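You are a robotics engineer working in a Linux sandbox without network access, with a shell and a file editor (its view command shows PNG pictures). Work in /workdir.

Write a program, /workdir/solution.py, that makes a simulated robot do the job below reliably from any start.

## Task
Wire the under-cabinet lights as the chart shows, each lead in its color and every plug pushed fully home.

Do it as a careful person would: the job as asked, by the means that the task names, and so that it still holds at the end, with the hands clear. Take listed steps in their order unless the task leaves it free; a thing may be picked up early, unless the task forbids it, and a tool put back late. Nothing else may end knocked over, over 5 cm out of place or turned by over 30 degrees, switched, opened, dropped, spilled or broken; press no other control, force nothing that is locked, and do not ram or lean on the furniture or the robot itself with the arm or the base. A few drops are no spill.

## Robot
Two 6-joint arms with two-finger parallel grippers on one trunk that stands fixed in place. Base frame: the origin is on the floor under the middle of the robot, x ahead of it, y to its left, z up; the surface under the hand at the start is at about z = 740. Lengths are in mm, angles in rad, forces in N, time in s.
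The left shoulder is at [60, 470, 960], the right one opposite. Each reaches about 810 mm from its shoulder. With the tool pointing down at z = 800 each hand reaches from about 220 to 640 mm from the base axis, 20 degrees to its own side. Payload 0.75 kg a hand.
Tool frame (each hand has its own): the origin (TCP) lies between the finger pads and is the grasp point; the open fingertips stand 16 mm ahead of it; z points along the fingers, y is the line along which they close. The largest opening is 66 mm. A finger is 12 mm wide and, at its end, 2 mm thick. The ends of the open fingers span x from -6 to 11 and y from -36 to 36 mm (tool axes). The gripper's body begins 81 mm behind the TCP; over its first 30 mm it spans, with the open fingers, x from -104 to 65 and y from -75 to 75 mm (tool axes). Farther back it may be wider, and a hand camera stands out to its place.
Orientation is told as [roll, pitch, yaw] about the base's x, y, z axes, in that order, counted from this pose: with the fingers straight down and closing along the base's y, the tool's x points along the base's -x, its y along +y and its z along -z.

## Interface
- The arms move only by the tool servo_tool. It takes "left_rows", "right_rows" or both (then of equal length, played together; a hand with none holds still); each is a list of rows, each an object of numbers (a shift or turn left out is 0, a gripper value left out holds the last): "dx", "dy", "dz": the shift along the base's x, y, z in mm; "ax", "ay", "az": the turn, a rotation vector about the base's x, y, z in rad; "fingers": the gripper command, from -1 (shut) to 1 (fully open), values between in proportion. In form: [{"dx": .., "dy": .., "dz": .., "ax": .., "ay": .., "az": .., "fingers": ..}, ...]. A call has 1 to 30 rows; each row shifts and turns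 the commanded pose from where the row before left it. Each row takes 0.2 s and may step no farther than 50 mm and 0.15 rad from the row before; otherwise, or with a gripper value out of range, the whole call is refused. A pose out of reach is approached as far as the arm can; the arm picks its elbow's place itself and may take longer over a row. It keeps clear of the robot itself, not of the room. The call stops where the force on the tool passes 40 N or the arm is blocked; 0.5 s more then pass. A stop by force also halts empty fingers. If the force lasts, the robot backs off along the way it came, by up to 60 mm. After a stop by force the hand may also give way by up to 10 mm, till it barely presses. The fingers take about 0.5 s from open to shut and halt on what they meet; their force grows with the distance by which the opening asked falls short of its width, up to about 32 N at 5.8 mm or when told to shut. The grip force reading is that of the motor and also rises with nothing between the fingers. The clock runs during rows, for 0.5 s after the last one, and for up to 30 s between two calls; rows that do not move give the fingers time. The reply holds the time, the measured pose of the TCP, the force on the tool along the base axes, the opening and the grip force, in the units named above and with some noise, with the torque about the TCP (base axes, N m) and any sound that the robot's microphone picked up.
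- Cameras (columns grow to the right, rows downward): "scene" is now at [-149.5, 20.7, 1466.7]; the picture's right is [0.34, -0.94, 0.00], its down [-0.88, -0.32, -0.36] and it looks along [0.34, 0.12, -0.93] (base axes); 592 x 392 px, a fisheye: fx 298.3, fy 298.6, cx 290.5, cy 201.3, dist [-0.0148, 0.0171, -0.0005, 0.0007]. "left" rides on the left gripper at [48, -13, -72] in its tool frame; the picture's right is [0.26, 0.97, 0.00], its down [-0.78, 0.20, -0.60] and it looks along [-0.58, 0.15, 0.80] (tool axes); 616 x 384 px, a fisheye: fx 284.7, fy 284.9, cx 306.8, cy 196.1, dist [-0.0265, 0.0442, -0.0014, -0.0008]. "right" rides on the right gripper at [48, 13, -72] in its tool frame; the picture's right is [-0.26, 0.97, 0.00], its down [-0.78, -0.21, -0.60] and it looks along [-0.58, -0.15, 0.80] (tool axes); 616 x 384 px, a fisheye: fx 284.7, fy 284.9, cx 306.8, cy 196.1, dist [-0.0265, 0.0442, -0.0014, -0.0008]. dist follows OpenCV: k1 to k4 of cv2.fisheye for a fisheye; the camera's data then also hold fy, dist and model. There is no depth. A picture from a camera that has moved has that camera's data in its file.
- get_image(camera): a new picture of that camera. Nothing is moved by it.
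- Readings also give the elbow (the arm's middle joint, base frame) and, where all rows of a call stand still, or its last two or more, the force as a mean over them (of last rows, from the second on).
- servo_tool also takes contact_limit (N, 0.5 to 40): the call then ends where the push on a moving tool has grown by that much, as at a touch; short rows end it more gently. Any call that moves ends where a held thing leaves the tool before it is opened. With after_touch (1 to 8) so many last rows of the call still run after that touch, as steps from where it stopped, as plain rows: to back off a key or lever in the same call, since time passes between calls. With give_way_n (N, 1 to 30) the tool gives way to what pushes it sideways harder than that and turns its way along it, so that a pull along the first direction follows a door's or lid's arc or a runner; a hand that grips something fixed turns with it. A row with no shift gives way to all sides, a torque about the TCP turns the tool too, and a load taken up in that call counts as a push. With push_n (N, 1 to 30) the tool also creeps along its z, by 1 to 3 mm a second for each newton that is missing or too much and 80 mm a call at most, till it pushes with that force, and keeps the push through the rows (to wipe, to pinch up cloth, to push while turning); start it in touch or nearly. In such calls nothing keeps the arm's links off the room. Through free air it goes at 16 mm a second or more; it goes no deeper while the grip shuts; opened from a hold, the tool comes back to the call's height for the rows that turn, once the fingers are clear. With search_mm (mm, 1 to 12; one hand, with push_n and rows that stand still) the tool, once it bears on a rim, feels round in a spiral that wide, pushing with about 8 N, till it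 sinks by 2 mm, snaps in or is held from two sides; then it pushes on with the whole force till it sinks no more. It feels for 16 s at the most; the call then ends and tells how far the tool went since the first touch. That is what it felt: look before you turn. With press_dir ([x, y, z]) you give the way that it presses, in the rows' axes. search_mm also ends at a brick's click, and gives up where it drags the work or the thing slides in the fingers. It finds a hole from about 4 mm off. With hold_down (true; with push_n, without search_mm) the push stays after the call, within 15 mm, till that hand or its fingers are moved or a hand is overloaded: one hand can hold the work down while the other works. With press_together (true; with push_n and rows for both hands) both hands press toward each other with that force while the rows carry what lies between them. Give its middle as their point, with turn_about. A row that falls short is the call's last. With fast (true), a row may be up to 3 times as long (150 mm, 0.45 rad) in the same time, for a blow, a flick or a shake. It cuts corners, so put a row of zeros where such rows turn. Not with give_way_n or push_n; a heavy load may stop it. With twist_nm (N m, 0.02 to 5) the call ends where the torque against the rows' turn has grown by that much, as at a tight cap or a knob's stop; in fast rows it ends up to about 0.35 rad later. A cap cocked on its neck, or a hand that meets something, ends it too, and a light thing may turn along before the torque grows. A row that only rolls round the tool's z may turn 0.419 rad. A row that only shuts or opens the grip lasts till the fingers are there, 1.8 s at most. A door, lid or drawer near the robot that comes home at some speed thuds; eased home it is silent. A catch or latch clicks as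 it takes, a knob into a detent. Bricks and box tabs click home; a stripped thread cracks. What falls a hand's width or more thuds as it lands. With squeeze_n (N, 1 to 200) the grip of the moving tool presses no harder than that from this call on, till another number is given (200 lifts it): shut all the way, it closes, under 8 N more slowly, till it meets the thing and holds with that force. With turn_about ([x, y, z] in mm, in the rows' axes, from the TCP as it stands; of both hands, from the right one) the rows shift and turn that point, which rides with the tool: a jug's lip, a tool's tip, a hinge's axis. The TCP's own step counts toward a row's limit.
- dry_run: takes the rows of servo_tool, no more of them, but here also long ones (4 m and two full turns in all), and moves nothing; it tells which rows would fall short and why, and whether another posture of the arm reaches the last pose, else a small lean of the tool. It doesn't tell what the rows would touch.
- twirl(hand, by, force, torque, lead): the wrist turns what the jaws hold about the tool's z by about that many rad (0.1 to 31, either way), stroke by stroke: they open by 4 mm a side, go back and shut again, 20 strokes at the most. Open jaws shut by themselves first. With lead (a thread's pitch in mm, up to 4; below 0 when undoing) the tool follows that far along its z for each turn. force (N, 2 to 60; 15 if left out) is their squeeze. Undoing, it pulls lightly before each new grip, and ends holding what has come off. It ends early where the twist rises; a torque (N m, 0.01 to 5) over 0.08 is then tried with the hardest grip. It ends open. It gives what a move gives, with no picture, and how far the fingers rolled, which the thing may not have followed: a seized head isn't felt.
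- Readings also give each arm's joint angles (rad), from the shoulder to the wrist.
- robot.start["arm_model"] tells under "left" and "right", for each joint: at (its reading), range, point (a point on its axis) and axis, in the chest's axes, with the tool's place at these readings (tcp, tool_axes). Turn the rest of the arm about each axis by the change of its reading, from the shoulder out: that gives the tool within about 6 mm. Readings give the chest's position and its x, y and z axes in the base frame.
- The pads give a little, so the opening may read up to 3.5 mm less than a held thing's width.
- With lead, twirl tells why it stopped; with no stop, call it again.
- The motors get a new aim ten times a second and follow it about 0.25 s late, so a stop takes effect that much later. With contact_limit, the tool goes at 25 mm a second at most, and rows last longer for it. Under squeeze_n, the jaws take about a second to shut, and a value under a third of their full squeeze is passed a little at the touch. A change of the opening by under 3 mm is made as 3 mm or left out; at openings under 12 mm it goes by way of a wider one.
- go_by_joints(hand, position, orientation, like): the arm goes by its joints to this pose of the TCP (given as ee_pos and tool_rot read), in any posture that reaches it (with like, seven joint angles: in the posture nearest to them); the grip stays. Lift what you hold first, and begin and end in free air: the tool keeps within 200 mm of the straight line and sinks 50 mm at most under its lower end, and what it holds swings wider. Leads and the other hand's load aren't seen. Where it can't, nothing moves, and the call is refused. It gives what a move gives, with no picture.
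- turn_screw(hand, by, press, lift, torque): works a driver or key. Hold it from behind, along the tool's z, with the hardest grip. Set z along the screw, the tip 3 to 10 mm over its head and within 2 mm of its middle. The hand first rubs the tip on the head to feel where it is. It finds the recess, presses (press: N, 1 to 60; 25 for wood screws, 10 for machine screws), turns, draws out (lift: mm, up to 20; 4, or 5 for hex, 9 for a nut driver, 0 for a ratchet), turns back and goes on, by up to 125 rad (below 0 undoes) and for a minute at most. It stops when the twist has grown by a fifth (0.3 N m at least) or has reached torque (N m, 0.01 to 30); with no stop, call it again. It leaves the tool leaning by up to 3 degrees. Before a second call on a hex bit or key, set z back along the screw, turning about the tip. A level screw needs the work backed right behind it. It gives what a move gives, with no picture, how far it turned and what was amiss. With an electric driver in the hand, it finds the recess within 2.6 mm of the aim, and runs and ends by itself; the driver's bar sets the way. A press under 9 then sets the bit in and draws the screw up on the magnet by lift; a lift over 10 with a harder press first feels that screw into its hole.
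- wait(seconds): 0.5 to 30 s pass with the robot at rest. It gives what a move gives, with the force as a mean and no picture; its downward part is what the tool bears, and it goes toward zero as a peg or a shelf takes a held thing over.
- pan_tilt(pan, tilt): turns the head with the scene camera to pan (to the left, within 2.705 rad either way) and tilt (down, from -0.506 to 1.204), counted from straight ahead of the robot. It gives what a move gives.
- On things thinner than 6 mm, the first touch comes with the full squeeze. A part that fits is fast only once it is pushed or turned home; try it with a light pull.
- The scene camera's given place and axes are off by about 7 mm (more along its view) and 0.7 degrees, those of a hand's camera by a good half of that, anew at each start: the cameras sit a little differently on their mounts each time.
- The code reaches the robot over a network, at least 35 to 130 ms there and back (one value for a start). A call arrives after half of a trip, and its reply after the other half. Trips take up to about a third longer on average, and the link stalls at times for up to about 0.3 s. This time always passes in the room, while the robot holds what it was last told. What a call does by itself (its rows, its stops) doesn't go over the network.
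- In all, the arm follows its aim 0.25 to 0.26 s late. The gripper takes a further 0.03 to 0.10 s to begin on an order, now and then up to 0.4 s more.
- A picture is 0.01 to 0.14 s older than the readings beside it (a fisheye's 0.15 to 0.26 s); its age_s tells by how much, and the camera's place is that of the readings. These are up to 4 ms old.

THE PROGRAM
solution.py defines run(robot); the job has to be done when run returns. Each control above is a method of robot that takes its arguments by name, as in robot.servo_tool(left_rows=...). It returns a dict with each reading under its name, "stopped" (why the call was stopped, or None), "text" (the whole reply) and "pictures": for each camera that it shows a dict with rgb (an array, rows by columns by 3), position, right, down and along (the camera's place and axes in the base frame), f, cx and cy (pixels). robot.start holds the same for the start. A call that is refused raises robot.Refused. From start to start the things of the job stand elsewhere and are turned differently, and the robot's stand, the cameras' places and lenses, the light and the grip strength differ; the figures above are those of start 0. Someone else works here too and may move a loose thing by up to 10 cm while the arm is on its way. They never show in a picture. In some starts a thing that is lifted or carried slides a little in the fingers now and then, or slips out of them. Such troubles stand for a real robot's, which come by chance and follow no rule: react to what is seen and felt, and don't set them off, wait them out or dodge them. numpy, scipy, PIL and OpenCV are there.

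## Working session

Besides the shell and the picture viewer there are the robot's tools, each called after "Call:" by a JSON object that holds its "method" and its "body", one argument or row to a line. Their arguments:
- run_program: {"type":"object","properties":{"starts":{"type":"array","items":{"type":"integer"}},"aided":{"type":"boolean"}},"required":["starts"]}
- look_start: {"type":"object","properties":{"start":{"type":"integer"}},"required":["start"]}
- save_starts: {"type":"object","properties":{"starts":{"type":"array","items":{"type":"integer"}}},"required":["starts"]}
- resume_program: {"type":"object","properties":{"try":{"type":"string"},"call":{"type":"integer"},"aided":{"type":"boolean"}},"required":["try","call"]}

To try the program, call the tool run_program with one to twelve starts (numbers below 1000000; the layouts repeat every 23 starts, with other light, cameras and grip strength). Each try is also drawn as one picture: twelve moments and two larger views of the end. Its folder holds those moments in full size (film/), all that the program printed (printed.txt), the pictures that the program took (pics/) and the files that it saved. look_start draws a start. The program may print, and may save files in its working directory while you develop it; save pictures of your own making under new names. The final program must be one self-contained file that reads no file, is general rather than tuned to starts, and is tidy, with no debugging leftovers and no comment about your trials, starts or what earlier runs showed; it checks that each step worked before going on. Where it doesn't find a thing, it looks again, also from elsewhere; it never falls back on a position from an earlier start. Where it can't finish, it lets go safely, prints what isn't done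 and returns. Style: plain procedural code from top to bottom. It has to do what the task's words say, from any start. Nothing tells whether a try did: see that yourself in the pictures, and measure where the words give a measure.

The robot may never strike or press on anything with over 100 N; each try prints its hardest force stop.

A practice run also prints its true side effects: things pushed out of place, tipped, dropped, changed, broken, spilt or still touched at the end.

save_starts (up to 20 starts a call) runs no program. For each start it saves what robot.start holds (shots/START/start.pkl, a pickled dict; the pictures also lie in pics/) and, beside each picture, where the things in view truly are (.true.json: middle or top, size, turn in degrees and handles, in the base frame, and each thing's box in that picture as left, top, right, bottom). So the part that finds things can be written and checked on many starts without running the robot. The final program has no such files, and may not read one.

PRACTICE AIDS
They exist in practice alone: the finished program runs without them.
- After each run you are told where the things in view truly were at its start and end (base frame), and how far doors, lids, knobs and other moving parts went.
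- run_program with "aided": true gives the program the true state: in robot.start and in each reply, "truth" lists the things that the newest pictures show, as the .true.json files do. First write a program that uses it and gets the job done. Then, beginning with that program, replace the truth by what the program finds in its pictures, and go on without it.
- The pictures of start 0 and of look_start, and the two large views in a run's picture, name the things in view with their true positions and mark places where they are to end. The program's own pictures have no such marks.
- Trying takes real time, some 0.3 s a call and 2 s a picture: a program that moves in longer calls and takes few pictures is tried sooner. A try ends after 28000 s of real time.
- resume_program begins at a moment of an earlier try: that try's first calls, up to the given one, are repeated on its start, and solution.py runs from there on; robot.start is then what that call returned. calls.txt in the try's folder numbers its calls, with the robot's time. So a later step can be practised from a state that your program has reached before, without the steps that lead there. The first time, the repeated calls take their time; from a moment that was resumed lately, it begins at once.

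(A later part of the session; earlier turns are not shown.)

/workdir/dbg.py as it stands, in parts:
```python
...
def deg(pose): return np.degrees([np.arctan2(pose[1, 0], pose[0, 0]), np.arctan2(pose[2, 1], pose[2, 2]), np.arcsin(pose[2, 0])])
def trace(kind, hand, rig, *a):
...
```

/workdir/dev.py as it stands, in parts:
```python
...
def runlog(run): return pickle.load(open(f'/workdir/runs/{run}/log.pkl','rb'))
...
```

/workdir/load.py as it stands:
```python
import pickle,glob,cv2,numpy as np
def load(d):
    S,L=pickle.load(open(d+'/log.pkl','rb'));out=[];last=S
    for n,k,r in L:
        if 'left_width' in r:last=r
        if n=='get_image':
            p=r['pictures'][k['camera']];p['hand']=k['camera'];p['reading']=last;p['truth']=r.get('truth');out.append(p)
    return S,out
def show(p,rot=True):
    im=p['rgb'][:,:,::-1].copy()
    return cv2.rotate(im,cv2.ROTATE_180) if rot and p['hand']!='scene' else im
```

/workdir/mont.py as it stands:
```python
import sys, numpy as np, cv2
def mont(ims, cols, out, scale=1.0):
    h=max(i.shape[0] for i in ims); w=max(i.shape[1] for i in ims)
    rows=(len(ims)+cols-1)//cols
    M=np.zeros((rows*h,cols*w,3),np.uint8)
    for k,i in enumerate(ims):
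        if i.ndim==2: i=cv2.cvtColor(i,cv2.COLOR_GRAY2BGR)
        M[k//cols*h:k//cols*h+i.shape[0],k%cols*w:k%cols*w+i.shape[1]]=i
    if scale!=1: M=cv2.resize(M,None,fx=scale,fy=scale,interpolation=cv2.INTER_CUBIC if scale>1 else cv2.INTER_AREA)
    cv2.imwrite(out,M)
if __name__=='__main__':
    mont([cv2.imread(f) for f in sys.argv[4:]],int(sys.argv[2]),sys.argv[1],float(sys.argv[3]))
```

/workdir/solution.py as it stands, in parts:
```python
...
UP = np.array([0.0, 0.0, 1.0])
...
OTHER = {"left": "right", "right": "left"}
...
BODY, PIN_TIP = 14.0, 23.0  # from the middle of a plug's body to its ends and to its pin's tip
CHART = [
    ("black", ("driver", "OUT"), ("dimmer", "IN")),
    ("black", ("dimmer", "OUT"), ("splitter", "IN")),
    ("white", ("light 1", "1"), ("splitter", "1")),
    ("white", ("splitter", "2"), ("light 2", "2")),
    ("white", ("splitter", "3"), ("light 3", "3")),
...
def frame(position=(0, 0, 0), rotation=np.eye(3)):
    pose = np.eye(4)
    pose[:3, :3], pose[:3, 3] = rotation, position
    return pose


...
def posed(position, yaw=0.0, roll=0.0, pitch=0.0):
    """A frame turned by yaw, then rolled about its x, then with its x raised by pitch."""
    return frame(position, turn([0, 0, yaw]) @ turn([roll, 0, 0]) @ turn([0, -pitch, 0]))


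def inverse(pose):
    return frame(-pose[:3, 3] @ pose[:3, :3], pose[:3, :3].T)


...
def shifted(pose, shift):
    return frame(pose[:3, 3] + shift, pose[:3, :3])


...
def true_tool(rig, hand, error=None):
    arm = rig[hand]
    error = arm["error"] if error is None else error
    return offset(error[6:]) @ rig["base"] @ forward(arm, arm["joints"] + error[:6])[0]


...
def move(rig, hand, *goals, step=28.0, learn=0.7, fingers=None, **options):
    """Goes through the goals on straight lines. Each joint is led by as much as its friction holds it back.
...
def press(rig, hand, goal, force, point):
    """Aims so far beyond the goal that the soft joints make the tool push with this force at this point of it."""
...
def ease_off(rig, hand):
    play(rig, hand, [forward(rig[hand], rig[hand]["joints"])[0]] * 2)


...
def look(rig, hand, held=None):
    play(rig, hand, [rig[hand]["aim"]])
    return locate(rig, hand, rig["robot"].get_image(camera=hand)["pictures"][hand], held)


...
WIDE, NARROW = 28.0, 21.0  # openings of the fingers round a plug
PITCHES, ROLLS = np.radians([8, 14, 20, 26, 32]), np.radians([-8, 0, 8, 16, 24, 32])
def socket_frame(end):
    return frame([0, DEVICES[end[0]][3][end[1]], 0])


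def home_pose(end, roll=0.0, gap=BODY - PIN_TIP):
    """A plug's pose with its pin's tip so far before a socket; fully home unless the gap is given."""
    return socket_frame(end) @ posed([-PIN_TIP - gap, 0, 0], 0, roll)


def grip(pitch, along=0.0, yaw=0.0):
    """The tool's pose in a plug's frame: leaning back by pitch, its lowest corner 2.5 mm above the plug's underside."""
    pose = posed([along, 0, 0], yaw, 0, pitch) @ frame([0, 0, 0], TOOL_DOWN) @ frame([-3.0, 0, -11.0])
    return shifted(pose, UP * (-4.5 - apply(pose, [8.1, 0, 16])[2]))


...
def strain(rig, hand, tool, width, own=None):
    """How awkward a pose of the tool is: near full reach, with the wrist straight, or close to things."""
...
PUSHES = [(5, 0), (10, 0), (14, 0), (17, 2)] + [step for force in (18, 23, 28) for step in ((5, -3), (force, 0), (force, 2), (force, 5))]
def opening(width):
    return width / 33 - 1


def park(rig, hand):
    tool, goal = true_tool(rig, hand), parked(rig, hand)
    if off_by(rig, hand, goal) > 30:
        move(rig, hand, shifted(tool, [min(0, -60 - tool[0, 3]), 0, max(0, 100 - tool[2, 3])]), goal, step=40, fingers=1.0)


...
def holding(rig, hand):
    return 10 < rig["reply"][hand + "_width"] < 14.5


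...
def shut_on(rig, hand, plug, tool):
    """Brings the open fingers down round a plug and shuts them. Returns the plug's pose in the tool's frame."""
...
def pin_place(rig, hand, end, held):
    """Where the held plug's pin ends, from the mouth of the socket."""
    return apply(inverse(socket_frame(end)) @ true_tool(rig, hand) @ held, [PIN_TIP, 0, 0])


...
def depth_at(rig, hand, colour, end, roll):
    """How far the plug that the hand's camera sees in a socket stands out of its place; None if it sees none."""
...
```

Call:
{"method": "run_program", "body": {
  "starts": [4600,4601,4606,4607,4608,4609,4611,4612,4613,4614,4620,4621]
}}

```text
start 4600: the program ran to its end; ended at 611 s after 570 calls; force stops 0; side effects: none; picture: runs/027_start4600/film.png
truly, at the start (base frame, mm): black lead middle [235.0, 291.0, 743.0]; black plug middle [299.0, 387.0, 747.0], turned -57.0 degrees; black plug middle [343.0, 308.0, 747.0], turned -57.0 degrees; black lead middle [288.0, 206.0, 743.0]; black plug middle [403.0, 229.0, 747.0], turned -100.0 degrees; black plug middle [373.0, 143.0, 747.0], turned -100.0 degrees; white lead middle [273.0, 70.0, 743.0]; white plug middle [380.0, 92.0, 747.0], turned -99.0 degrees; white plug middle [368.0, 16.0, 747.0], turned -99.0 degrees; white lead middle [261.0, -27.0, 743.0]; white plug middle [375.0, -40.0, 747.0], turned -118.0 degrees; white plug middle [322.0, -113.0, 747.0], turned -118.0 degrees; white lead middle [295.0, -276.0, 743.0]; white plug middle [399.0, -227.0, 747.0], turned -88.0 degrees; white plug middle [398.0, -317.0, 747.0], turned -88.0 degrees; wiring chart middle [714.0, 58.0, 873.0], turned -88.0 degrees
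truly, at the end (base frame, mm): black lead middle [374.0, 287.0, 756.0]; black plug middle [476.0, 335.0, 772.0], turned -90.0 degrees; black plug middle [476.0, 245.0, 772.0], turned -90.0 degrees; black lead middle [383.0, 115.0, 758.0]; black plug middle [476.0, 205.0, 772.0], turned -90.0 degrees; black plug middle [476.0, 26.0, 772.0], turned -92.0 degrees; white lead middle [378.0, 49.0, 754.0]; white plug middle [475.0, 115.0, 772.0], turned -90.0 degrees; white plug middle [475.0, -18.0, 771.0], turned -90.0 degrees; white lead middle [378.0, -118.0, 755.0]; white plug middle [476.0, -52.0, 772.0], turned -90.0 degrees; white plug middle [476.0, -180.0, 772.0], turned -90.0 degrees; white lead middle [385.0, -186.0, 758.0]; white plug middle [476.0, -86.0, 772.0], turned -90.0 degrees; white plug middle [476.0, -285.0, 772.0], turned -90.0 degrees; wiring chart middle [714.0, 58.0, 873.0], turned -88.0 degrees

start 4601: the program ran to its end; ended at 610 s after 571 calls; force stops 0; side effects: none; picture: runs/027_start4601/film.png
truly, at the start (base frame, mm): black lead middle [324.0, 355.0, 743.0]; black plug middle [424.0, 413.0, 747.0], turned -82.0 degrees; black plug middle [429.0, 323.0, 747.0], turned -82.0 degrees; black lead middle [260.0, 193.0, 743.0]; black plug middle [348.0, 270.0, 747.0], turned -70.0 degrees; black plug middle [365.0, 180.0, 747.0], turned -70.0 degrees; white lead middle [314.0, 16.0, 743.0]; white plug middle [379.0, 108.0, 747.0], turned -58.0 degrees; white plug middle [423.0, 30.0, 747.0], turned -58.0 degrees; white lead middle [294.0, -96.0, 744.0]; white plug middle [387.0, -23.0, 747.0], turned -74.0 degrees; white plug middle [396.0, -115.0, 747.0], turned -70.0 degrees; white lead middle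 [318.0, -178.0, 744.0]; white plug middle [433.0, -173.0, 747.0], turned -106.0 degrees; white plug middle [396.0, -254.0, 747.0], turned -111.0 degrees
truly, at the end (base frame, mm): black lead middle [374.0, 337.0, 756.0]; black plug middle [476.0, 385.0, 772.0], turned -90.0 degrees; black plug middle [476.0, 295.0, 772.0], turned -90.0 degrees; black lead middle [383.0, 164.0, 758.0]; black plug middle [476.0, 255.0, 772.0], turned -90.0 degrees; black plug middle [476.0, 76.0, 772.0], turned -90.0 degrees; white lead middle [378.0, 98.0, 756.0]; white plug middle [476.0, 165.0, 772.0], turned -90.0 degrees; white plug middle [476.0, 32.0, 772.0], turned -90.0 degrees; white lead middle [395.0, -55.0, 757.0]; white plug middle [476.0, -2.0, 772.0], turned -90.0 degrees; white plug middle [476.0, -130.0, 772.0], turned -91.0 degrees; white lead middle [387.0, -138.0, 759.0]; white plug middle [476.0, -36.0, 772.0], turned -90.0 degrees; white plug middle [476.0, -235.0, 772.0], turned -90.0 degrees; wiring chart middle [741.0, -4.0, 873.0], turned -83.0 degrees

start 4606: the program ran to its end; ended at 658 s after 595 calls; force stops 0; side effects: none; picture: runs/027_start4606/film.png
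truly, at the start (base frame, mm): black lead middle [268.0, 278.0, 742.0]; black plug middle [371.0, 331.0, 747.0], turned -85.0 degrees; black plug middle [371.0, 241.0, 747.0], turned -85.0 degrees; black lead middle [347.0, 265.0, 743.0]; black plug middle [462.0, 245.0, 747.0], turned -121.0 degrees; black plug middle [403.0, 176.0, 747.0], turned -121.0 degrees; white lead middle [319.0, 48.0, 743.0]; white plug middle [431.0, 42.0, 747.0], turned -117.0 degrees; white plug middle [387.0, -37.0, 747.0], turned -117.0 degrees; white lead middle [340.0, -62.0, 743.0]; white plug middle [451.0, -37.0, 747.0], turned -99.0 degrees; white plug middle [428.0, -124.0, 747.0], turned -99.0 degrees; white lead middle [390.0, -239.0, 743.0]; white plug middle [491.0, -184.0, 747.0], turned -84.0 degrees; white plug middle [495.0, -274.0, 747.0], turned -84.0 degrees
truly, at the end (base frame, mm): black lead middle [424.0, 342.0, 756.0]; black plug middle [526.0, 385.0, 772.0], turned -90.0 degrees; black plug middle [526.0, 295.0, 772.0], turned -90.0 degrees; black lead middle [433.0, 165.0, 758.0]; black plug middle [526.0, 255.0, 772.0], turned -90.0 degrees; black plug middle [526.0, 76.0, 772.0], turned -90.0 degrees; white lead middle [428.0, 98.0, 756.0]; white plug middle [526.0, 165.0, 772.0], turned -90.0 degrees; white plug middle [526.0, 32.0, 772.0], turned -90.0 degrees; white lead middle [428.0, -65.0, 754.0]; white plug middle [525.0, -2.0, 771.0], turned -90.0 degrees; white plug middle [525.0, -130.0, 771.0], turned -90.0 degrees; white lead middle [435.0, -136.0, 758.0]; white plug middle [526.0, -36.0, 772.0], turned -90.0 degrees; white plug middle [526.0, -235.0, 772.0], turned -90.0 degrees; wiring chart middle [772.0, 33.0, 873.0], turned -86.0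 degrees

start 4607: the program ran to its end; ended at 650 s after 568 calls; force stops 0; side effects: none; picture: runs/027_start4607/film.png
truly, at the start (base frame, mm): black lead middle [247.0, 239.0, 743.0]; black plug middle [338.0, 311.0, 747.0], turned -74.0 degrees; black plug middle [356.0, 222.0, 747.0], turned -74.0 degrees; black lead middle [312.0, 36.0, 743.0]; black plug middle [415.0, 92.0, 747.0], turned -83.0 degrees; black plug middle [412.0, 1.0, 747.0], turned -83.0 degrees; white lead middle [284.0, -63.0, 743.0]; white plug middle [396.0, -74.0, 747.0], turned -119.0 degrees; white plug middle [350.0, -151.0, 747.0], turned -119.0 degrees; white lead middle [322.0, -167.0, 743.0]; white plug middle [433.0, -138.0, 747.0], turned -98.0 degrees; white plug middle [411.0, -226.0, 747.0], turned -98.0 degrees; white lead middle [330.0, -345.0, 743.0]; white plug middle [421.0, -275.0, 747.0], turned -75.0 degrees; white plug middle [439.0, -363.0, 747.0], turned -75.0 degrees; wiring chart middle [726.0, 26.0, 873.0], turned -79.0 degrees
truly, at the end (base frame, mm): black lead middle [374.0, 237.0, 756.0]; black plug middle [476.0, 285.0, 772.0], turned -89.0 degrees; black plug middle [476.0, 195.0, 772.0], turned -90.0 degrees; black lead middle [384.0, 64.0, 756.0]; black plug middle [476.0, 155.0, 772.0], turned -90.0 degrees; black plug middle [476.0, -24.0, 772.0], turned -90.0 degrees; white lead middle [378.0, -2.0, 756.0]; white plug middle [475.0, 65.0, 772.0], turned -90.0 degrees; white plug middle [476.0, -68.0, 772.0], turned -90.0 degrees; white lead middle [378.0, -168.0, 756.0]; white plug middle [476.0, -102.0, 772.0], turned -90.0 degrees; white plug middle [476.0, -230.0, 772.0], turned -90.0 degrees; white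 lead middle [385.0, -236.0, 759.0]; white plug middle [476.0, -136.0, 772.0], turned -90.0 degrees; white plug middle [476.0, -335.0, 772.0], turned -90.0 degrees; wiring chart middle [726.0, 26.0, 873.0], turned -79.0 degrees

start 4608: the program ran to its end; ended at 625 s after 588 calls; force stops 2, the hardest at 40 N; side effects: none; picture: runs/027_start4608/film.png
truly, at the start (base frame, mm): black lead middle [282.0, 293.0, 743.0]; black plug middle [386.0, 344.0, 747.0], turned -87.0 degrees; black plug middle [384.0, 254.0, 747.0], turned -87.0 degrees; black lead middle [363.0, 191.0, 743.0]; black plug middle [468.0, 243.0, 747.0], turned -85.0 degrees; black plug middle [462.0, 152.0, 747.0], turned -85.0 degrees; white lead middle [320.0, -65.0, 744.0]; white plug middle [427.0, -26.0, 747.0], turned -93.0 degrees; white plug middle [415.0, -116.0, 747.0], turned -92.0 degrees; white lead middle [344.0, -35.0, 743.0]; white plug middle [444.0, 22.0, 747.0], turned -84.0 degrees; white plug middle [445.0, -69.0, 747.0], turned -82.0 degrees; white lead middle [342.0, -271.0, 743.0]; white plug middle [435.0, -204.0, 747.0], turned -77.0 degrees; white plug middle [450.0, -292.0, 747.0], turned -77.0 degrees
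truly, at the end (base frame, mm): black lead middle [424.0, 287.0, 756.0]; black plug middle [526.0, 335.0, 772.0], turned -90.0 degrees; black plug middle [526.0, 245.0, 772.0], turned -90.0 degrees; black lead middle [434.0, 114.0, 756.0]; black plug middle [526.0, 205.0, 772.0], turned -90.0 degrees; black plug middle [526.0, 26.0, 772.0], turned -90.0 degrees; white lead middle [428.0, -116.0, 756.0]; white plug middle [525.0, -52.0, 772.0], turned -90.0 degrees; white plug middle [525.0, -180.0, 772.0], turned -90.0 degrees; white lead middle [428.0, 47.0, 756.0]; white plug middle [526.0, 115.0, 772.0], turned -90.0 degrees; white plug middle [525.0, -18.0, 772.0], turned -89.0 degrees; white lead middle [435.0, -186.0, 758.0]; white plug middle [526.0, -86.0, 772.0], turned -90.0 degrees; white plug middle [526.0, -285.0, 772.0], turned -90.0 degrees; wiring chart middle [794.0, 32.0, 873.0], turned -92.0 degrees

start 4609: the program ran to its end; ended at 692 s after 608 calls; force stops 1, the hardest at 40 N; side effects: none; picture: runs/027_start4609/film.png
truly, at the start (base frame, mm): black lead middle [274.0, 238.0, 742.0]; black plug middle [348.0, 326.0, 747.0], turned -62.0 degrees; black plug middle [383.0, 243.0, 747.0], turned -62.0 degrees; black lead middle [337.0, 93.0, 743.0]; black plug middle [425.0, 170.0, 747.0], turned -70.0 degrees; black plug middle [442.0, 81.0, 747.0], turned -70.0 degrees; white lead middle [313.0, -138.0, 744.0]; white plug middle [403.0, -70.0, 747.0], turned -78.0 degrees; white plug middle [420.0, -159.0, 747.0], turned -75.0 degrees; white lead middle [373.0, -181.0, 743.0]; white plug middle [471.0, -120.0, 747.0], turned -81.0 degrees; white plug middle [476.0, -211.0, 747.0], turned -81.0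 degrees; white lead middle [290.0, -348.0, 743.0]; white plug middle [369.0, -265.0, 747.0], turned -66.0 degrees; white plug middle [400.0, -349.0, 747.0], turned -66.0 degrees; wiring chart middle [734.0, -40.0, 873.0], turned -92.0 degrees
truly, at the end (base frame, mm): black lead middle [424.0, 237.0, 756.0]; black plug middle [526.0, 285.0, 772.0], turned -90.0 degrees; black plug middle [526.0, 195.0, 772.0], turned -90.0 degrees; black lead middle [433.0, 64.0, 755.0]; black plug middle [526.0, 155.0, 772.0], turned -90.0 degrees; black plug middle [525.0, -24.0, 772.0], turned -92.0 degrees; white lead middle [428.0, -2.0, 756.0]; white plug middle [526.0, 65.0, 772.0], turned -89.0 degrees; white plug middle [526.0, -68.0, 772.0], turned -90.0 degrees; white lead middle [428.0, -168.0, 755.0]; white plug middle [525.0, -102.0, 772.0], turned -90.0 degrees; white plug middle [526.0, -230.0, 772.0], turned -90.0 degrees; white lead middle [434.0, -236.0, 758.0]; white plug middle [525.0, -136.0, 771.0], turned -90.0 degrees; white plug middle [526.0, -335.0, 772.0], turned -90.0 degrees; wiring chart middle [734.0, -40.0, 873.0], turned -92.0 degrees

start 4611: the program ran to its end; ended at 621 s after 562 calls; force stops 1, the hardest at 40 N; side effects: none; picture: runs/027_start4611/film.png
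truly, at the start (base frame, mm): black lead middle [330.0, 435.0, 743.0]; black plug middle [445.0, 449.0, 747.0], turned -106.0 degrees; black plug middle [413.0, 364.0, 747.0], turned -106.0 degrees; black lead middle [292.0, 290.0, 743.0]; black plug middle [408.0, 307.0, 747.0], turned -103.0 degrees; black plug middle [374.0, 222.0, 747.0], turned -103.0 degrees; white lead middle [372.0, 173.0, 743.0]; white plug middle [489.0, 167.0, 747.0], turned -122.0 degrees; white plug middle [438.0, 93.0, 747.0], turned -122.0 degrees; white lead middle [358.0, 33.0, 743.0]; white plug middle [472.0, 49.0, 747.0], turned -103.0 degrees; white plug middle [440.0, -36.0, 747.0], turned -105.0 degrees; white lead middle [279.0, -33.0, 743.0]; white plug middle [386.0, 6.0, 747.0], turned -93.0 degrees; white plug middle [377.0, -84.0, 747.0], turned -94.0 degrees
truly, at the end (base frame, mm): black lead middle [424.0, 389.0, 756.0]; black plug middle [526.0, 435.0, 772.0], turned -90.0 degrees; black plug middle [526.0, 345.0, 772.0], turned -90.0 degrees; black lead middle [433.0, 214.0, 758.0]; black plug middle [526.0, 305.0, 772.0], turned -90.0 degrees; black plug middle [526.0, 126.0, 772.0], turned -90.0 degrees; white lead middle [429.0, 139.0, 755.0]; white plug middle [526.0, 215.0, 772.0], turned -90.0 degrees; white plug middle [525.0, 82.0, 771.0], turned -90.0 degrees; white lead middle [428.0, -16.0, 755.0]; white plug middle [525.0, 48.0, 772.0], turned -92.0 degrees; white plug middle [525.0, -80.0, 771.0], turned -90.0 degrees; white lead middle [434.0, -87.0, 757.0]; white plug middle [525.0, 14.0, 772.0], turned -89.0 degrees; white plug middle [526.0, -185.0, 772.0], turned -90.0 degrees; wiring chart middle [762.0, 66.0, 873.0], turned -96.0 degrees

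start 4612: the program ran to its end; ended at 737 s after 669 calls; force stops 0; side effects: none; picture: runs/027_start4612/film.png
truly, at the start (base frame, mm): black lead middle [289.0, 319.0, 743.0]; black plug middle [359.0, 411.0, 747.0], turned -60.0 degrees; black plug middle [398.0, 329.0, 747.0], turned -60.0 degrees; black lead middle [240.0, 115.0, 743.0]; black plug middle [338.0, 180.0, 747.0], turned -78.0 degrees; black plug middle [342.0, 89.0, 747.0], turned -78.0 degrees; white lead middle [324.0, -40.0, 745.0]; white plug middle [408.0, 36.0, 747.0], turned -71.0 degrees; white plug middle [431.0, -51.0, 747.0], turned -70.0 degrees; white lead middle [305.0, -67.0, 744.0]; white plug middle [409.0, -16.0, 747.0], turned -83.0 degrees; white plug middle [405.0, -106.0, 747.0], turned -87.0 degrees; white lead middle [328.0, -133.0, 743.0]; white plug middle [441.0, -165.0, 747.0], turned -125.0 degrees; white plug middle [377.0, -229.0, 747.0], turned -129.0 degrees; wiring chart middle [710.0, 88.0, 873.0], turned -91.0 degrees
truly, at the end (base frame, mm): black lead middle [374.0, 337.0, 755.0]; black plug middle [475.0, 385.0, 771.0], turned -90.0 degrees; black plug middle [476.0, 295.0, 772.0], turned -90.0 degrees; black lead middle [383.0, 168.0, 757.0]; black plug middle [476.0, 255.0, 772.0], turned -90.0 degrees; black plug middle [475.0, 76.0, 771.0], turned -90.0 degrees; white lead middle [378.0, 98.0, 756.0]; white plug middle [476.0, 165.0, 772.0], turned -90.0 degrees; white plug middle [476.0, 32.0, 772.0], turned -90.0 degrees; white lead middle [382.0, -42.0, 756.0]; white plug middle [475.0, -1.0, 772.0], turned -93.0 degrees; white plug middle [475.0, -129.0, 772.0], turned -93.0 degrees; white lead middle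 [385.0, -135.0, 756.0]; white plug middle [476.0, -36.0, 772.0], turned -90.0 degrees; white plug middle [476.0, -235.0, 772.0], turned -90.0 degrees; wiring chart middle [710.0, 88.0, 873.0], turned -91.0 degrees

start 4613: the program ran to its end; ended at 755 s after 668 calls; force stops 1, the hardest at 40 N; side effects: none; picture: runs/027_start4613/film.png
truly, at the start (base frame, mm): black lead middle [300.0, 298.0, 743.0]; black plug middle [402.0, 353.0, 747.0], turned -84.0 degrees; black plug middle [404.0, 262.0, 747.0], turned -84.0 degrees; black lead middle [354.0, 119.0, 743.0]; black plug middle [447.0, 191.0, 747.0], turned -74.0 degrees; black plug middle [458.0, 100.0, 747.0], turned -74.0 degrees; white lead middle [316.0, 36.0, 745.0]; white plug middle [431.0, 48.0, 747.0], turned -107.0 degrees; white plug middle [395.0, -36.0, 747.0], turned -104.0 degrees; white lead middle [295.0, -39.0, 743.0]; white plug middle [396.0, 10.0, 747.0], turned -89.0 degrees; white plug middle [397.0, -83.0, 747.0], turned -90.0 degrees; white lead middle [354.0, -135.0, 743.0]; white plug middle [464.0, -100.0, 747.0], turned -95.0 degrees; white plug middle [450.0, -189.0, 747.0], turned -95.0 degrees
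truly, at the end (base frame, mm): black lead middle [424.0, 339.0, 756.0]; black plug middle [526.0, 385.0, 772.0], turned -90.0 degrees; black plug middle [526.0, 295.0, 772.0], turned -90.0 degrees; black lead middle [433.0, 164.0, 755.0]; black plug middle [526.0, 255.0, 772.0], turned -90.0 degrees; black plug middle [525.0, 76.0, 771.0], turned -90.0 degrees; white lead middle [428.0, 100.0, 756.0]; white plug middle [526.0, 165.0, 772.0], turned -90.0 degrees; white plug middle [526.0, 32.0, 772.0], turned -91.0 degrees; white lead middle [428.0, -65.0, 755.0]; white plug middle [526.0, -2.0, 772.0], turned -90.0 degrees; white plug middle [525.0, -130.0, 772.0], turned -91.0 degrees; white lead middle [434.0, -136.0, 757.0]; white plug middle [525.0, -36.0, 771.0], turned -90.0 degrees; white plug middle [525.0, -235.0, 772.0], turned -91.0 degrees; wiring chart middle [734.0, 147.0, 873.0], turned -87.0 degrees

start 4614: the program ran to its end; ended at 624 s after 575 calls; force stops 1, the hardest at 40 N; side effects: none; picture: runs/027_start4614/film.png
truly, at the start (base frame, mm): black lead middle [329.0, 308.0, 743.0]; black plug middle [421.0, 378.0, 747.0], turned -75.0 degrees; black plug middle [437.0, 289.0, 747.0], turned -75.0 degrees; black lead middle [319.0, 155.0, 743.0]; black plug middle [419.0, 216.0, 747.0], turned -80.0 degrees; black plug middle [421.0, 125.0, 747.0], turned -80.0 degrees; white lead middle [314.0, 43.0, 743.0]; white plug middle [427.0, 44.0, 747.0], turned -113.0 degrees; white plug middle [388.0, -38.0, 747.0], turned -113.0 degrees; white lead middle [353.0, -136.0, 743.0]; white plug middle [449.0, -72.0, 747.0], turned -79.0 degrees; white plug middle [457.0, -162.0, 747.0], turned -78.0 degrees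; white lead middle [348.0, -179.0, 744.0]; white plug middle [444.0, -117.0, 747.0], turned -80.0 degrees; white plug middle [454.0, -207.0, 747.0], turned -80.0 degrees
truly, at the end (base frame, mm): black lead middle [424.0, 288.0, 756.0]; black plug middle [526.0, 335.0, 772.0], turned -90.0 degrees; black plug middle [526.0, 245.0, 772.0], turned -91.0 degrees; black lead middle [433.0, 114.0, 758.0]; black plug middle [526.0, 205.0, 772.0], turned -90.0 degrees; black plug middle [525.0, 26.0, 772.0], turned -91.0 degrees; white lead middle [428.0, 49.0, 755.0]; white plug middle [526.0, 115.0, 772.0], turned -90.0 degrees; white plug middle [525.0, -18.0, 771.0], turned -89.0 degrees; white lead middle [428.0, -118.0, 756.0]; white plug middle [526.0, -52.0, 772.0], turned -90.0 degrees; white plug middle [526.0, -180.0, 772.0], turned -90.0 degrees; white lead middle [435.0, -186.0, 759.0]; white plug middle [526.0, -86.0, 772.0], turned -90.0 degrees; white plug middle [526.0, -285.0, 772.0], turned -90.0 degrees; wiring chart middle [757.0, 50.0, 873.0], turned -84.0 degrees

start 4620: the program ran to its end; ended at 688 s after 604 calls; force stops 1, the hardest at 40 N; side effects: none; picture: runs/027_start4620/film.png
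truly, at the start (base frame, mm): black lead middle [336.0, 343.0, 743.0]; black plug middle [442.0, 389.0, 747.0], turned -89.0 degrees; black plug middle [437.0, 299.0, 747.0], turned -89.0 degrees; black lead middle [287.0, 158.0, 743.0]; black plug middle [382.0, 225.0, 747.0], turned -76.0 degrees; black plug middle [390.0, 135.0, 747.0], turned -76.0 degrees; white lead middle [257.0, 30.0, 743.0]; white plug middle [362.0, 68.0, 747.0], turned -93.0 degrees; white plug middle [354.0, -21.0, 747.0], turned -93.0 degrees; white lead middle [259.0, -35.0, 744.0]; white plug middle [355.0, 28.0, 747.0], turned -79.0 degrees; white plug middle [363.0, -62.0, 747.0], turned -79.0 degrees; white lead middle [294.0, -198.0, 743.0]; white plug middle [406.0, -223.0, 747.0], turned -126.0 degrees; white plug middle [349.0, -293.0, 747.0], turned -126.0 degrees
truly, at the end (base frame, mm): black lead middle [374.0, 287.0, 756.0]; black plug middle [476.0, 335.0, 772.0], turned -90.0 degrees; black plug middle [476.0, 245.0, 772.0], turned -90.0 degrees; black lead middle [383.0, 114.0, 757.0]; black plug middle [476.0, 205.0, 772.0], turned -90.0 degrees; black plug middle [475.0, 26.0, 771.0], turned -90.0 degrees; white lead middle [378.0, 48.0, 755.0]; white plug middle [476.0, 115.0, 772.0], turned -90.0 degrees; white plug middle [476.0, -18.0, 772.0], turned -90.0 degrees; white lead middle [378.0, -118.0, 755.0]; white plug middle [475.0, -52.0, 772.0], turned -90.0 degrees; white plug middle [476.0, -180.0, 772.0], turned -90.0 degrees; white lead middle [385.0, -186.0, 759.0]; white plug middle [476.0, -86.0, 772.0], turned -90.0 degrees; white plug middle [476.0, -285.0, 772.0], turned -90.0 degrees; wiring chart middle [742.0, -29.0, 873.0], turned -93.0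 degrees

start 4621: the program ran to its end; ended at 666 s after 602 calls; force stops 1, the hardest at 40 N; side effects: none; picture: runs/027_start4621/film.png
truly, at the start (base frame, mm): black lead middle [293.0, 274.0, 744.0]; black plug middle [384.0, 345.0, 747.0], turned -75.0 degrees; black plug middle [402.0, 257.0, 747.0], turned -73.0 degrees; black lead middle [369.0, 224.0, 743.0]; black plug middle [468.0, 286.0, 747.0], turned -79.0 degrees; black plug middle [470.0, 195.0, 747.0], turned -81.0 degrees; white lead middle [341.0, 54.0, 743.0]; white plug middle [411.0, 142.0, 747.0], turned -63.0 degrees; white plug middle [450.0, 60.0, 747.0], turned -62.0 degrees; white lead middle [316.0, 24.0, 744.0]; white plug middle [430.0, 8.0, 747.0], turned -119.0 degrees; white plug middle [377.0, -65.0, 747.0], turned -119.0 degrees; white lead middle [357.0, -250.0, 743.0]; white plug middle [443.0, -174.0, 747.0], turned -72.0 degrees; white plug middle [467.0, -261.0, 747.0], turned -72.0 degrees
truly, at the end (base frame, mm): black lead middle [424.0, 339.0, 756.0]; black plug middle [526.0, 385.0, 772.0], turned -90.0 degrees; black plug middle [526.0, 295.0, 772.0], turned -90.0 degrees; black lead middle [433.0, 165.0, 757.0]; black plug middle [526.0, 255.0, 772.0], turned -90.0 degrees; black plug middle [526.0, 76.0, 772.0], turned -90.0 degrees; white lead middle [428.0, 99.0, 755.0]; white plug middle [526.0, 165.0, 772.0], turned -90.0 degrees; white plug middle [525.0, 32.0, 772.0], turned -92.0 degrees; white lead middle [428.0, -67.0, 756.0]; white plug middle [526.0, -2.0, 772.0], turned -89.0 degrees; white plug middle [526.0, -130.0, 772.0], turned -90.0 degrees; white lead middle [435.0, -136.0, 758.0]; white plug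 middle [526.0, -36.0, 772.0], turned -90.0 degrees; white plug middle [526.0, -235.0, 772.0], turned -90.0 degrees; wiring chart middle [791.0, 25.0, 873.0], turned -94.0 degrees
```

```bash
cd /workdir; cat dev.py; cat > t32.py <<'E'
from dev import *
low={4600:'li1 sp1',4606:'sp2 li2',4607:'li1',4608:'sp2 li2 sp1',4609:'spIN sp2 sp3',4611:'sp1 sp2 li2 sp3',4612:'drOUT spIN sp2 li2',4613:'spIN li2 sp3 li3',4614:'spIN sp1',4620:'spIN sp2',4621:'sp1',4601:''}
rows=[]
for s,names in low.items():
    S,LOG=runlog('027_start%d'%s); pushes=[];info={}
    for e in LOG:
        if e[0]=='aimed': pushes=[]
        if e[0]=='push': pushes.append(e)
        if e[0]=='eased': eased=e[3]
        if e[0]=='done' and e[4]: info[e[3]]=(e[2],pushes,eased)
        if e[0]=='socket':
            end=e[3];nm=end[0][:2]+end[1];h,p,ea=info[end]
            rows.append((nm in names.split(),s,nm,h[0],len(p),p[-2][4],p[-1][4],ea,e[4]))
for f in (True,False):
    r=[x for x in rows if x[0]==f]
    print(f,len(r),'snap',np.mean([x[5] for x in r],0),np.std([x[5] for x in r],0),'flat',np.mean([x[6] for x in r],0),np.std([x[6] for x in r],0),'eased',np.mean([x[7] for x in r],0),np.std([x[7] for x in r],0))
    print('  vision',np.round(np.mean([x[8][0] for x in r],0)*100),np.round(np.std([x[8][0] for x in r],0)*100), np.round(np.sort([x[8][0][0] for x in r])*100).astype(int))
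for x in rows:
    if x[0]: print(*x[1:8],x[8][0])
E
python3 t32.py
```

```text
import glob,pickle,time
exec(''.join(open(f).read() for f in sorted(glob.glob('/workdir/src/*.py'))))
from load import load,show
from mont import mont
np.set_printoptions(precision=2,suppress=True,linewidth=170)
def draw(p,items,s=2,rot=True,mask=None):
    im=cv2.resize(p['rgb'][:,:,::-1],None,fx=s,fy=s,interpolation=cv2.INTER_CUBIC)
    for k,(model,pose) in enumerate(items):
        rows,_,px,n=seen_edges(p,model,pose,p['inside'] if mask is None else mask)
        for u in px: cv2.circle(im,tuple(np.int32(((u+.5)*s-.5)*16)),14,[(0,0,255),(255,0,255),(0,255,255),(255,255,0)][k%4],-1,cv2.LINE_AA,4)
    return cv2.rotate(im,cv2.ROTATE_180) if rot else im
from kin import rmat
def given(p):
    h=p['hand'];r=p['reading'];return inverse(frame(r[h+'_ee_pos'],rmat(r[h+'_tool_rot'])))@camera_frame(p)
def tint(p,mask,s=1):
    im=(255*(p['rgb'][:,:,::-1]/255.)**.7).astype(np.uint8);im[...,2]=np.where(mask>0,im[...,2],np.minimum(255,im[...,2].astype(int)+90))
    return cv2.resize(cv2.rotate(im,cv2.ROTATE_180),None,fx=s,fy=s)
def trace(*a): pass
def replay8(k):
    S,P=load(f'runs/008_start{k}')
    rig={'base':inverse(rail_in_scene(prepared(P[0]))),'plugged':{},**{h:new_arm(S,h) for h in SIDE}};out=[]
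    for i in (3,2,1,4,8,7,6,10):
        p=P[i];h=p['hand'];rig['reply']=p['reading'];note_pose(rig[h],read_pose(p['reading'],h),np.array(p['reading'][h+'_joint angles'])[JOINTS])
        out.append(locate(rig,h,p))
    return rig,out,P[0]['truth']
import json,os
def runlog(run): return pickle.load(open(f'/workdir/runs/{run}/log.pkl','rb'))
def pic(run,LOG,n):
    """the picture of the look at call n, with camera, free mask and rig"""
    e=[x for x in LOG if x[0]=='look' and x[1]==n][-1];rig=e[3];h=e[2]
    if e[5]: rig[h]['error']=e[4]
    gets=[x[1] for x in LOG if x[0]=='call' and x[2]=='get_image' and x[3]['camera']==h]
    files=sorted(glob.glob(f'/workdir/runs/{run}/pics/*_{h}.png'),key=lambda f:int(os.path.basename(f).split('_')[0]))
    f=files[len(files)-len(gets)+gets.index(n)]
    p=json.load(open(f[:-3]+'json'));p['rgb']=cv2.imread(f)[:,:,::-1].copy();p=prepared(p)
    mount=rig[h]['mount'];p['camera']=true_tool(rig,h)@mount;p['hand']=h;p['width']=e[8]
    p['free']=without(p,p['inside'],inverse(mount),gripper_solids(e[8]),3)
    return p,rig
True 28 snap [ 8.8  -0.02  0.12] [0.73 0.51 0.55] flat [9.37 0.06 0.27] [0.48 0.64 0.66] eased [9.13 0.01 0.51] [0.44 0.42 0.6 ]
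  vision [-48.  15. -12.] [24. 40.  7.] [-87 -79 -78 -72 -69 -65 -65 -64 -62 -61 -58 -57 -56 -51 -48 -48 -48 -46 -41 -41 -38 -37 -33 -28 -25 -19  13  19]
False 92 snap [ 9.67 -0.03  0.12] [0.74 0.42 0.65] flat [10.86 -0.01  0.22] [1.15 0.51 0.58] eased [10.54  0.03  0.49] [1.14 0.28 0.55]
  vision [-6. 12. -6.] [29. 21.  8.] [-71 -67 -60 -54 -50 -48 -46 -44 -44 -42 -39 -39 -38 -37 -37 -34 -33 -33 -32 -32 -32 -30 -30 -30 -26 -26 -26 -24 -22 -22 -22 -18 -18 -18 -17 -17 -15 -14 -14 -14 -13 -12
  -9  -9  -9  -6  -5  -5  -4  -4  -3  -3  -1   0   0   2   2   2   3   4   6   6   7   7   7   8   9  10  10  10  13  13  14  15  19  20  20  22  27  30  35  36  38  39
  39  40  43  46  46  49  51  52]
4600 sp1 r 4 [ 9.06 -0.73  0.42] [ 9.81 -1.    0.8 ] [ 9.34 -0.38  0.84] [-0.57  0.16 -0.19]
4600 li1 l 5 [ 8.52 -0.51  0.36] [ 8.9  -0.76  0.31] [ 8.75 -0.31  0.6 ] [-0.64 -0.11 -0.24]
4606 li2 r 4 [ 7.12 -0.02  0.23] [9.34 0.2  1.15] [8.81 0.54 1.22] [-0.87 -0.11 -0.17]
4606 sp2 l 5 [ 9.3  -0.56 -0.35] [ 9.62 -0.56 -0.13] [9.43 0.02 0.02] [-0.79 -0.07 -0.09]
4607 li1 l 5 [ 8.8  -0.48  0.17] [ 9.32 -0.48  0.31] [ 9.11 -0.06  0.58] [-0.61 -0.19 -0.19]
4608 li2 r 4 [ 8.18 -0.21  0.08] [9.34 0.04 0.73] [8.93 0.11 0.86] [-0.62  0.06 -0.14]
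4608 sp2 r 5 [9.09 0.12 1.98] [8.8  0.22 1.93] [8.77 0.11 1.97] [ 0.13  0.01 -0.07]
4608 sp1 r 5 [ 8.46 -0.07  0.24] [ 8.88 -0.18  0.76] [8.68 0.05 0.65] [-0.33 -0.19 -0.17]
4609 sp3 r 3 [ 8.37 -0.34  0.27] [9.94 0.03 0.23] [9.45 0.12 0.56] [-0.56  0.23 -0.04]
4609 sp2 r 5 [ 9.78 -0.23 -0.42] [ 9.94 -0.12 -0.5 ] [ 9.65  0.02 -0.27] [-0.51  0.15 -0.01]
4609 spIN l 5 [ 9.78 -0.81 -0.32] [ 9.88 -1.15 -0.24] [ 9.6  -0.59  0.04] [-0.38  1.04 -0.13]
4611 li2 r 5 [ 9.26  0.51 -0.2 ] [ 9.5   0.56 -0.19] [9.31 0.24 0.03] [-0.78 -0.13 -0.17]
4611 sp3 r 4 [7.27 0.38 0.04] [8.98 0.69 0.06] [8.76 0.47 0.28] [-0.65 -0.36 -0.03]
4611 sp2 l 5 [9.2  0.04 0.  ] [ 9.49 -0.02 -0.01] [9.25 0.11 0.3 ] [-0.48  0.51 -0.08]
4611 sp1 l 5 [ 8.9   0.06 -0.12] [ 9.11 -0.02 -0.03] [8.82 0.16 0.3 ] [-0.65 -0.08 -0.13]
4612 li2 r 5 [ 9.14  0.6  -0.45] [ 9.4   0.64 -0.17] [9.54 0.16 0.49] [-0.48  0.98 -0.21]
4612 sp2 r 5 [ 8.92  0.6  -0.01] [8.85 1.08 0.17] [9.47 0.3  0.37] [-0.37  1.2  -0.13]
4612 spIN l 4 [7.95 0.07 0.11] [ 9.24 -0.01 -0.12] [ 8.93 -0.07  0.07] [ 0.19 -0.24 -0.01]
4612 drOUT l 5 [8.76 0.06 0.68] [9.13 0.04 0.65] [ 8.41 -0.17  1.14] [-0.48  0.31 -0.06]
4613 li3 r 5 [8.32 0.39 0.25] [8.77 0.5  0.23] [ 8.44 -0.02  0.78] [-0.69  0.4  -0.2 ]
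4613 li2 r 3 [ 8.35  0.09 -0.27] [ 9.37  0.4  -0.5 ] [ 9.27 -0.06 -0.21] [-0.72 -0.05 -0.15]
4613 sp3 r 4 [ 8.58  0.08 -0.07] [9.85 0.59 0.01] [9.76 0.2  0.24] [-0.41  0.06 -0.17]
4613 spIN l 5 [10.1   0.47 -0.51] [10.15  0.46 -0.59] [ 9.75  0.19 -0.31] [-0.25 -0.16 -0.11]
4614 sp1 r 5 [8.15 1.15 0.9 ] [8.77 1.42 0.69] [8.57 1.02 0.89] [-0.58 -0.25 -0.1 ]
4614 spIN l 5 [8.83 0.07 0.25] [ 8.59 -0.11  0.44] [ 8.49 -0.02  0.54] [-0.19  0.52 -0.16]
4620 sp2 r 5 [ 9.79 -0.   -0.58] [ 9.92  0.01 -0.53] [ 9.63 -0.35 -0.11] [-0.46  0.08 -0.  ]
4620 spIN l 7 [ 8.3  -1.45  1.25] [ 8.97 -1.52  2.17] [ 8.71 -1.53  2.28] [-0.41 -0.01 -0.09]
4621 sp1 l 4 [10.06  0.03 -0.45] [10.49  0.65  0.07] [ 9.9  -0.06  0.17] [-0.28  0.52 -0.05]
```

```bash
cd /workdir && ls shots | head -3; f=$(ls shots/*/pics/*true.json | head -1); python3 -c "
import json,sys
d=json.load(open('$f'));print(str(d)[:700])"; grep -B1 -A3 "HEARD" runs/027_start4612/printed.txt | grep -v look | sed -n 1,40p | cut -c1-150
```

```text
0
1
10
{'time_s': 0.0, 'things': [{'name': 'black lead', 'centre': [235.0, 291.0, 743.0], 'corners': [[321.0, 293.0, 747.0], [277.0, 372.0, 747.0], [180.0, 292.0, 741.0], [216.0, 237.0, 742.0]], 'top_z': 747.0, 'box': [353, -52, 444, 61]}, {'name': 'black plug', 'centre': [299.0, 387.0, 747.0], 'size': [14.0, 14.0, 38.0], 'yaw': -57.0, 'tilt': 90, 'foot_top_z': [740.0, 754.0], 'box': [433, 46, 450, 81]}, {'name': 'black plug', 'centre': [343.0, 308.0, 747.0], 'size': [14.0, 14.0, 38.0], 'yaw': -57.0, 'tilt': 90, 'foot_top_z': [740.0, 754.0], 'box': [371, 52, 387, 86]}, {'name': 'black lead', 'centre': [288.0, 206.0, 743.0], 'corners': [[377.0, 234.0, 747.0], [251.0, 242.0, 742.0], [233.0, 188.0, 74
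  push 59 r 14 [ 6.3  0.4 -0.2] [-24.5, -10.1, 3.0] 0
  HEARD 60 snap
  push 60 r 17 [ 9.1  0.6 -0.4] [-8.6, 9.1, -2.4] 2
  push 61 r 18 [ 9.4  0.6 -0.2] [-14.6, 7.2, 0.4] 3
  eased 62 r [9.5 0.2 0.5]
--
  push 111 r 14 [4.9 0.9 0.1] [-29.8, -21.9, 4.3] 0
  HEARD 112 snap
  push 112 r 17 [ 8.9  0.6 -0. ] [-10.1, 9.6, -3.4] 2
  push 113 r 18 [8.9 1.1 0.2] [-10.0, 15.5, 2.0] 3
  eased 114 r [9.5 0.3 0.4]
--
  push 163 r 14 [ 6.   0.5 -0.4] [-24.9, -8.9, 3.0] 0
  HEARD 164 snap
  push 164 r 17 [ 8.4  0.6 -0.1] [-11.1, 5.9, -1.4] 2
  push 165 r 18 [ 8.4  0.7 -0.2] [-17.8, 4.7, -0.5] 3
  eased 166 r [8.6 0.4 0.4]
--
  push 221 r 14 [7.5 0.9 1.2] [-26.0, -17.8, 3.0] 0
  HEARD 222 snap
  push 222 r 17 [9.2 0.9 1. ] [-8.4, 12.9, -1.7] 2
  push 223 r 18 [9.2 1.1 1. ] [-12.9, 13.6, 0.3] 3
  eased 224 r [9.6 0.3 1.5]
--
  push 276 l 14 [5.5 0.  0.3] [-29.8, 14.5, 3.3] 0
  HEARD 277 snap
  push 277 l 17 [9.6 0.1 0.6] [-6.0, -8.0, -5.3] 2
  push 278 l 18 [10.1  0.1  0.7] [-18.5, -0.1, 7.4] 3
  eased 279 l [9.8 0.1 0.8]
--
  push 422 l 14 [ 8.1  0.4 -0.4] [-27.0, 18.1, 1.3] 0
  HEARD 423 snap
  push 423 l 17 [10.5  0.3 -0.6] [-8.7, -11.5, 1.0] 2
  push 424 l 18 [10.7  0.3 -0.6] [-12.8, -9.2, 2.2] 3
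  eased 425 l [10.2  0.3 -0.3]
--
  push 473 l 10 [ 7.  -0.1 -0.3] [-18.3, 6.0, 4.8] 0
  HEARD 474 snap
  push 474 l 14 [ 9.5 -0.1 -0.1] [-29.0, 11.1, 3.8] 0
  push 475 l 18 [10.6  0.   0.3] [-21.0, -2.1, 6.8] 3
```

```bash
cd /workdir && cat > exp9.py <<'E'


VARIANTS = [[], [(22, 0, 0)], [(18, 1, 2.5), (18, 1, -2.5), (18, 1, 0)], [(5, 0, 0), (25, 2, 0)]]
def push(rig, hand, end, roll, held, force, lean, yaw=0):
    depth = np.clip(pin_place(rig, hand, end, held)[0] + 1.5 - force / 20, 1.5, PIN_TIP - BODY + 2)
    goal = socket_frame(end) @ posed([0, 0, 0], np.radians(yaw), 0, np.radians(lean)) @ posed([depth - PIN_TIP, 0, 0], 0, roll)
    press(rig, hand, goal @ inverse(held), np.array([force, 0, 0]), held[:3, 3])
    trace("push", hand, rig, force, pin_place(rig, hand, end, held), rig["reply"][hand + "_contact_force"], lean, yaw, deg(true_tool(rig, hand) @ held))

def push_home(rig, hand, end, roll, held, pushes=PUSHES):
    rig["heard"] = ""
    for force, lean in pushes:
        push(rig, hand, end, roll, held, force, lean)
        if "snap" in rig["heard"]:
            push(rig, hand, end, roll, held, 18, max(3, lean + 1))
            rig['v'] = (rig.get('v', int(abs(rig['robot'].start['left_ee_pos'][0]) * 10)) + 1) % 4
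            trace("variant", hand, rig, end, rig['v'])
            for p in VARIANTS[rig['v']]:
                push(rig, hand, end, roll, held, *p)
            rig['just'] = (end, roll)
            break
        depth, *aside = pin_place(rig, hand, end, held)
        beside_hole = np.linalg.norm(aside) > 2.5 + abs(lean) / 3 or (force >= 10 and depth < 2.0)
        if beside_hole or not holding(rig, hand):
            break
    ease_off(rig, hand)
    trace("eased", hand, rig, pin_place(rig, hand, end, held))
    return "snap" in rig["heard"]

def inspect(rig, hand, end, roll, tag, pitch=np.radians(20)):
    colour = next(c for c, *pair in CHART if end in pair)
    goal = home_pose(end, roll) @ grip(pitch) @ frame([-8, 0, -55])
    move(rig, hand, shifted(goal, UP * 10), goal, fingers=1.0)
    trace("tag", hand, rig, end, tag)
    return depth_at(rig, hand, colour, end, roll)

plain_let_go = let_go
def let_go(rig, hand, width):
    plain_let_go(rig, hand, width)
    if rig.get('just'):
        end, roll = rig.pop('just')
        if end not in rig['plugged']:
            rig['plugged'][end] = home_pose(end, roll)
            inspect(rig, hand, end, roll, 'fresh')

def check(rig, colour, end):
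    roll = np.arcsin(rig["plugged"][end][2, 1])
    _, hand, pitch = min((strain(rig, hand, home_pose(end, roll) @ grip(pitch), NARROW, end) + ((pitch - 0.35) / 0.15) ** 2, hand, pitch)
                         for hand in SIDE for pitch in PITCHES)
    park(rig, OTHER[hand])
    tool = true_tool(rig, hand)
    move(rig, hand, shifted(tool, UP * max(0, 60 - tool[2, 3])), fingers=1.0)
    out = inspect(rig, hand, end, roll, 'late', pitch)
    if out is not None and out > 0.25:
        plug = home_pose(end, roll) @ frame([-out, 0, 0])
        move(rig, hand, plug @ grip(pitch) @ frame([0, 0, -25]), fingers=opening(NARROW + 3))
        look(rig, hand)
        held = shut_on(rig, hand, plug, plug @ grip(pitch))
        if holding(rig, hand):
            push_home(rig, hand, end, roll, held, PUSHES[:4])
        let_go(rig, hand, NARROW)
        inspect(rig, hand, end, roll, 'again', pitch)
    return True
E
cat src/*.py dbg.py exp9.py > solution.py && python3 -c "import solution"
```

```text
(no output)
```

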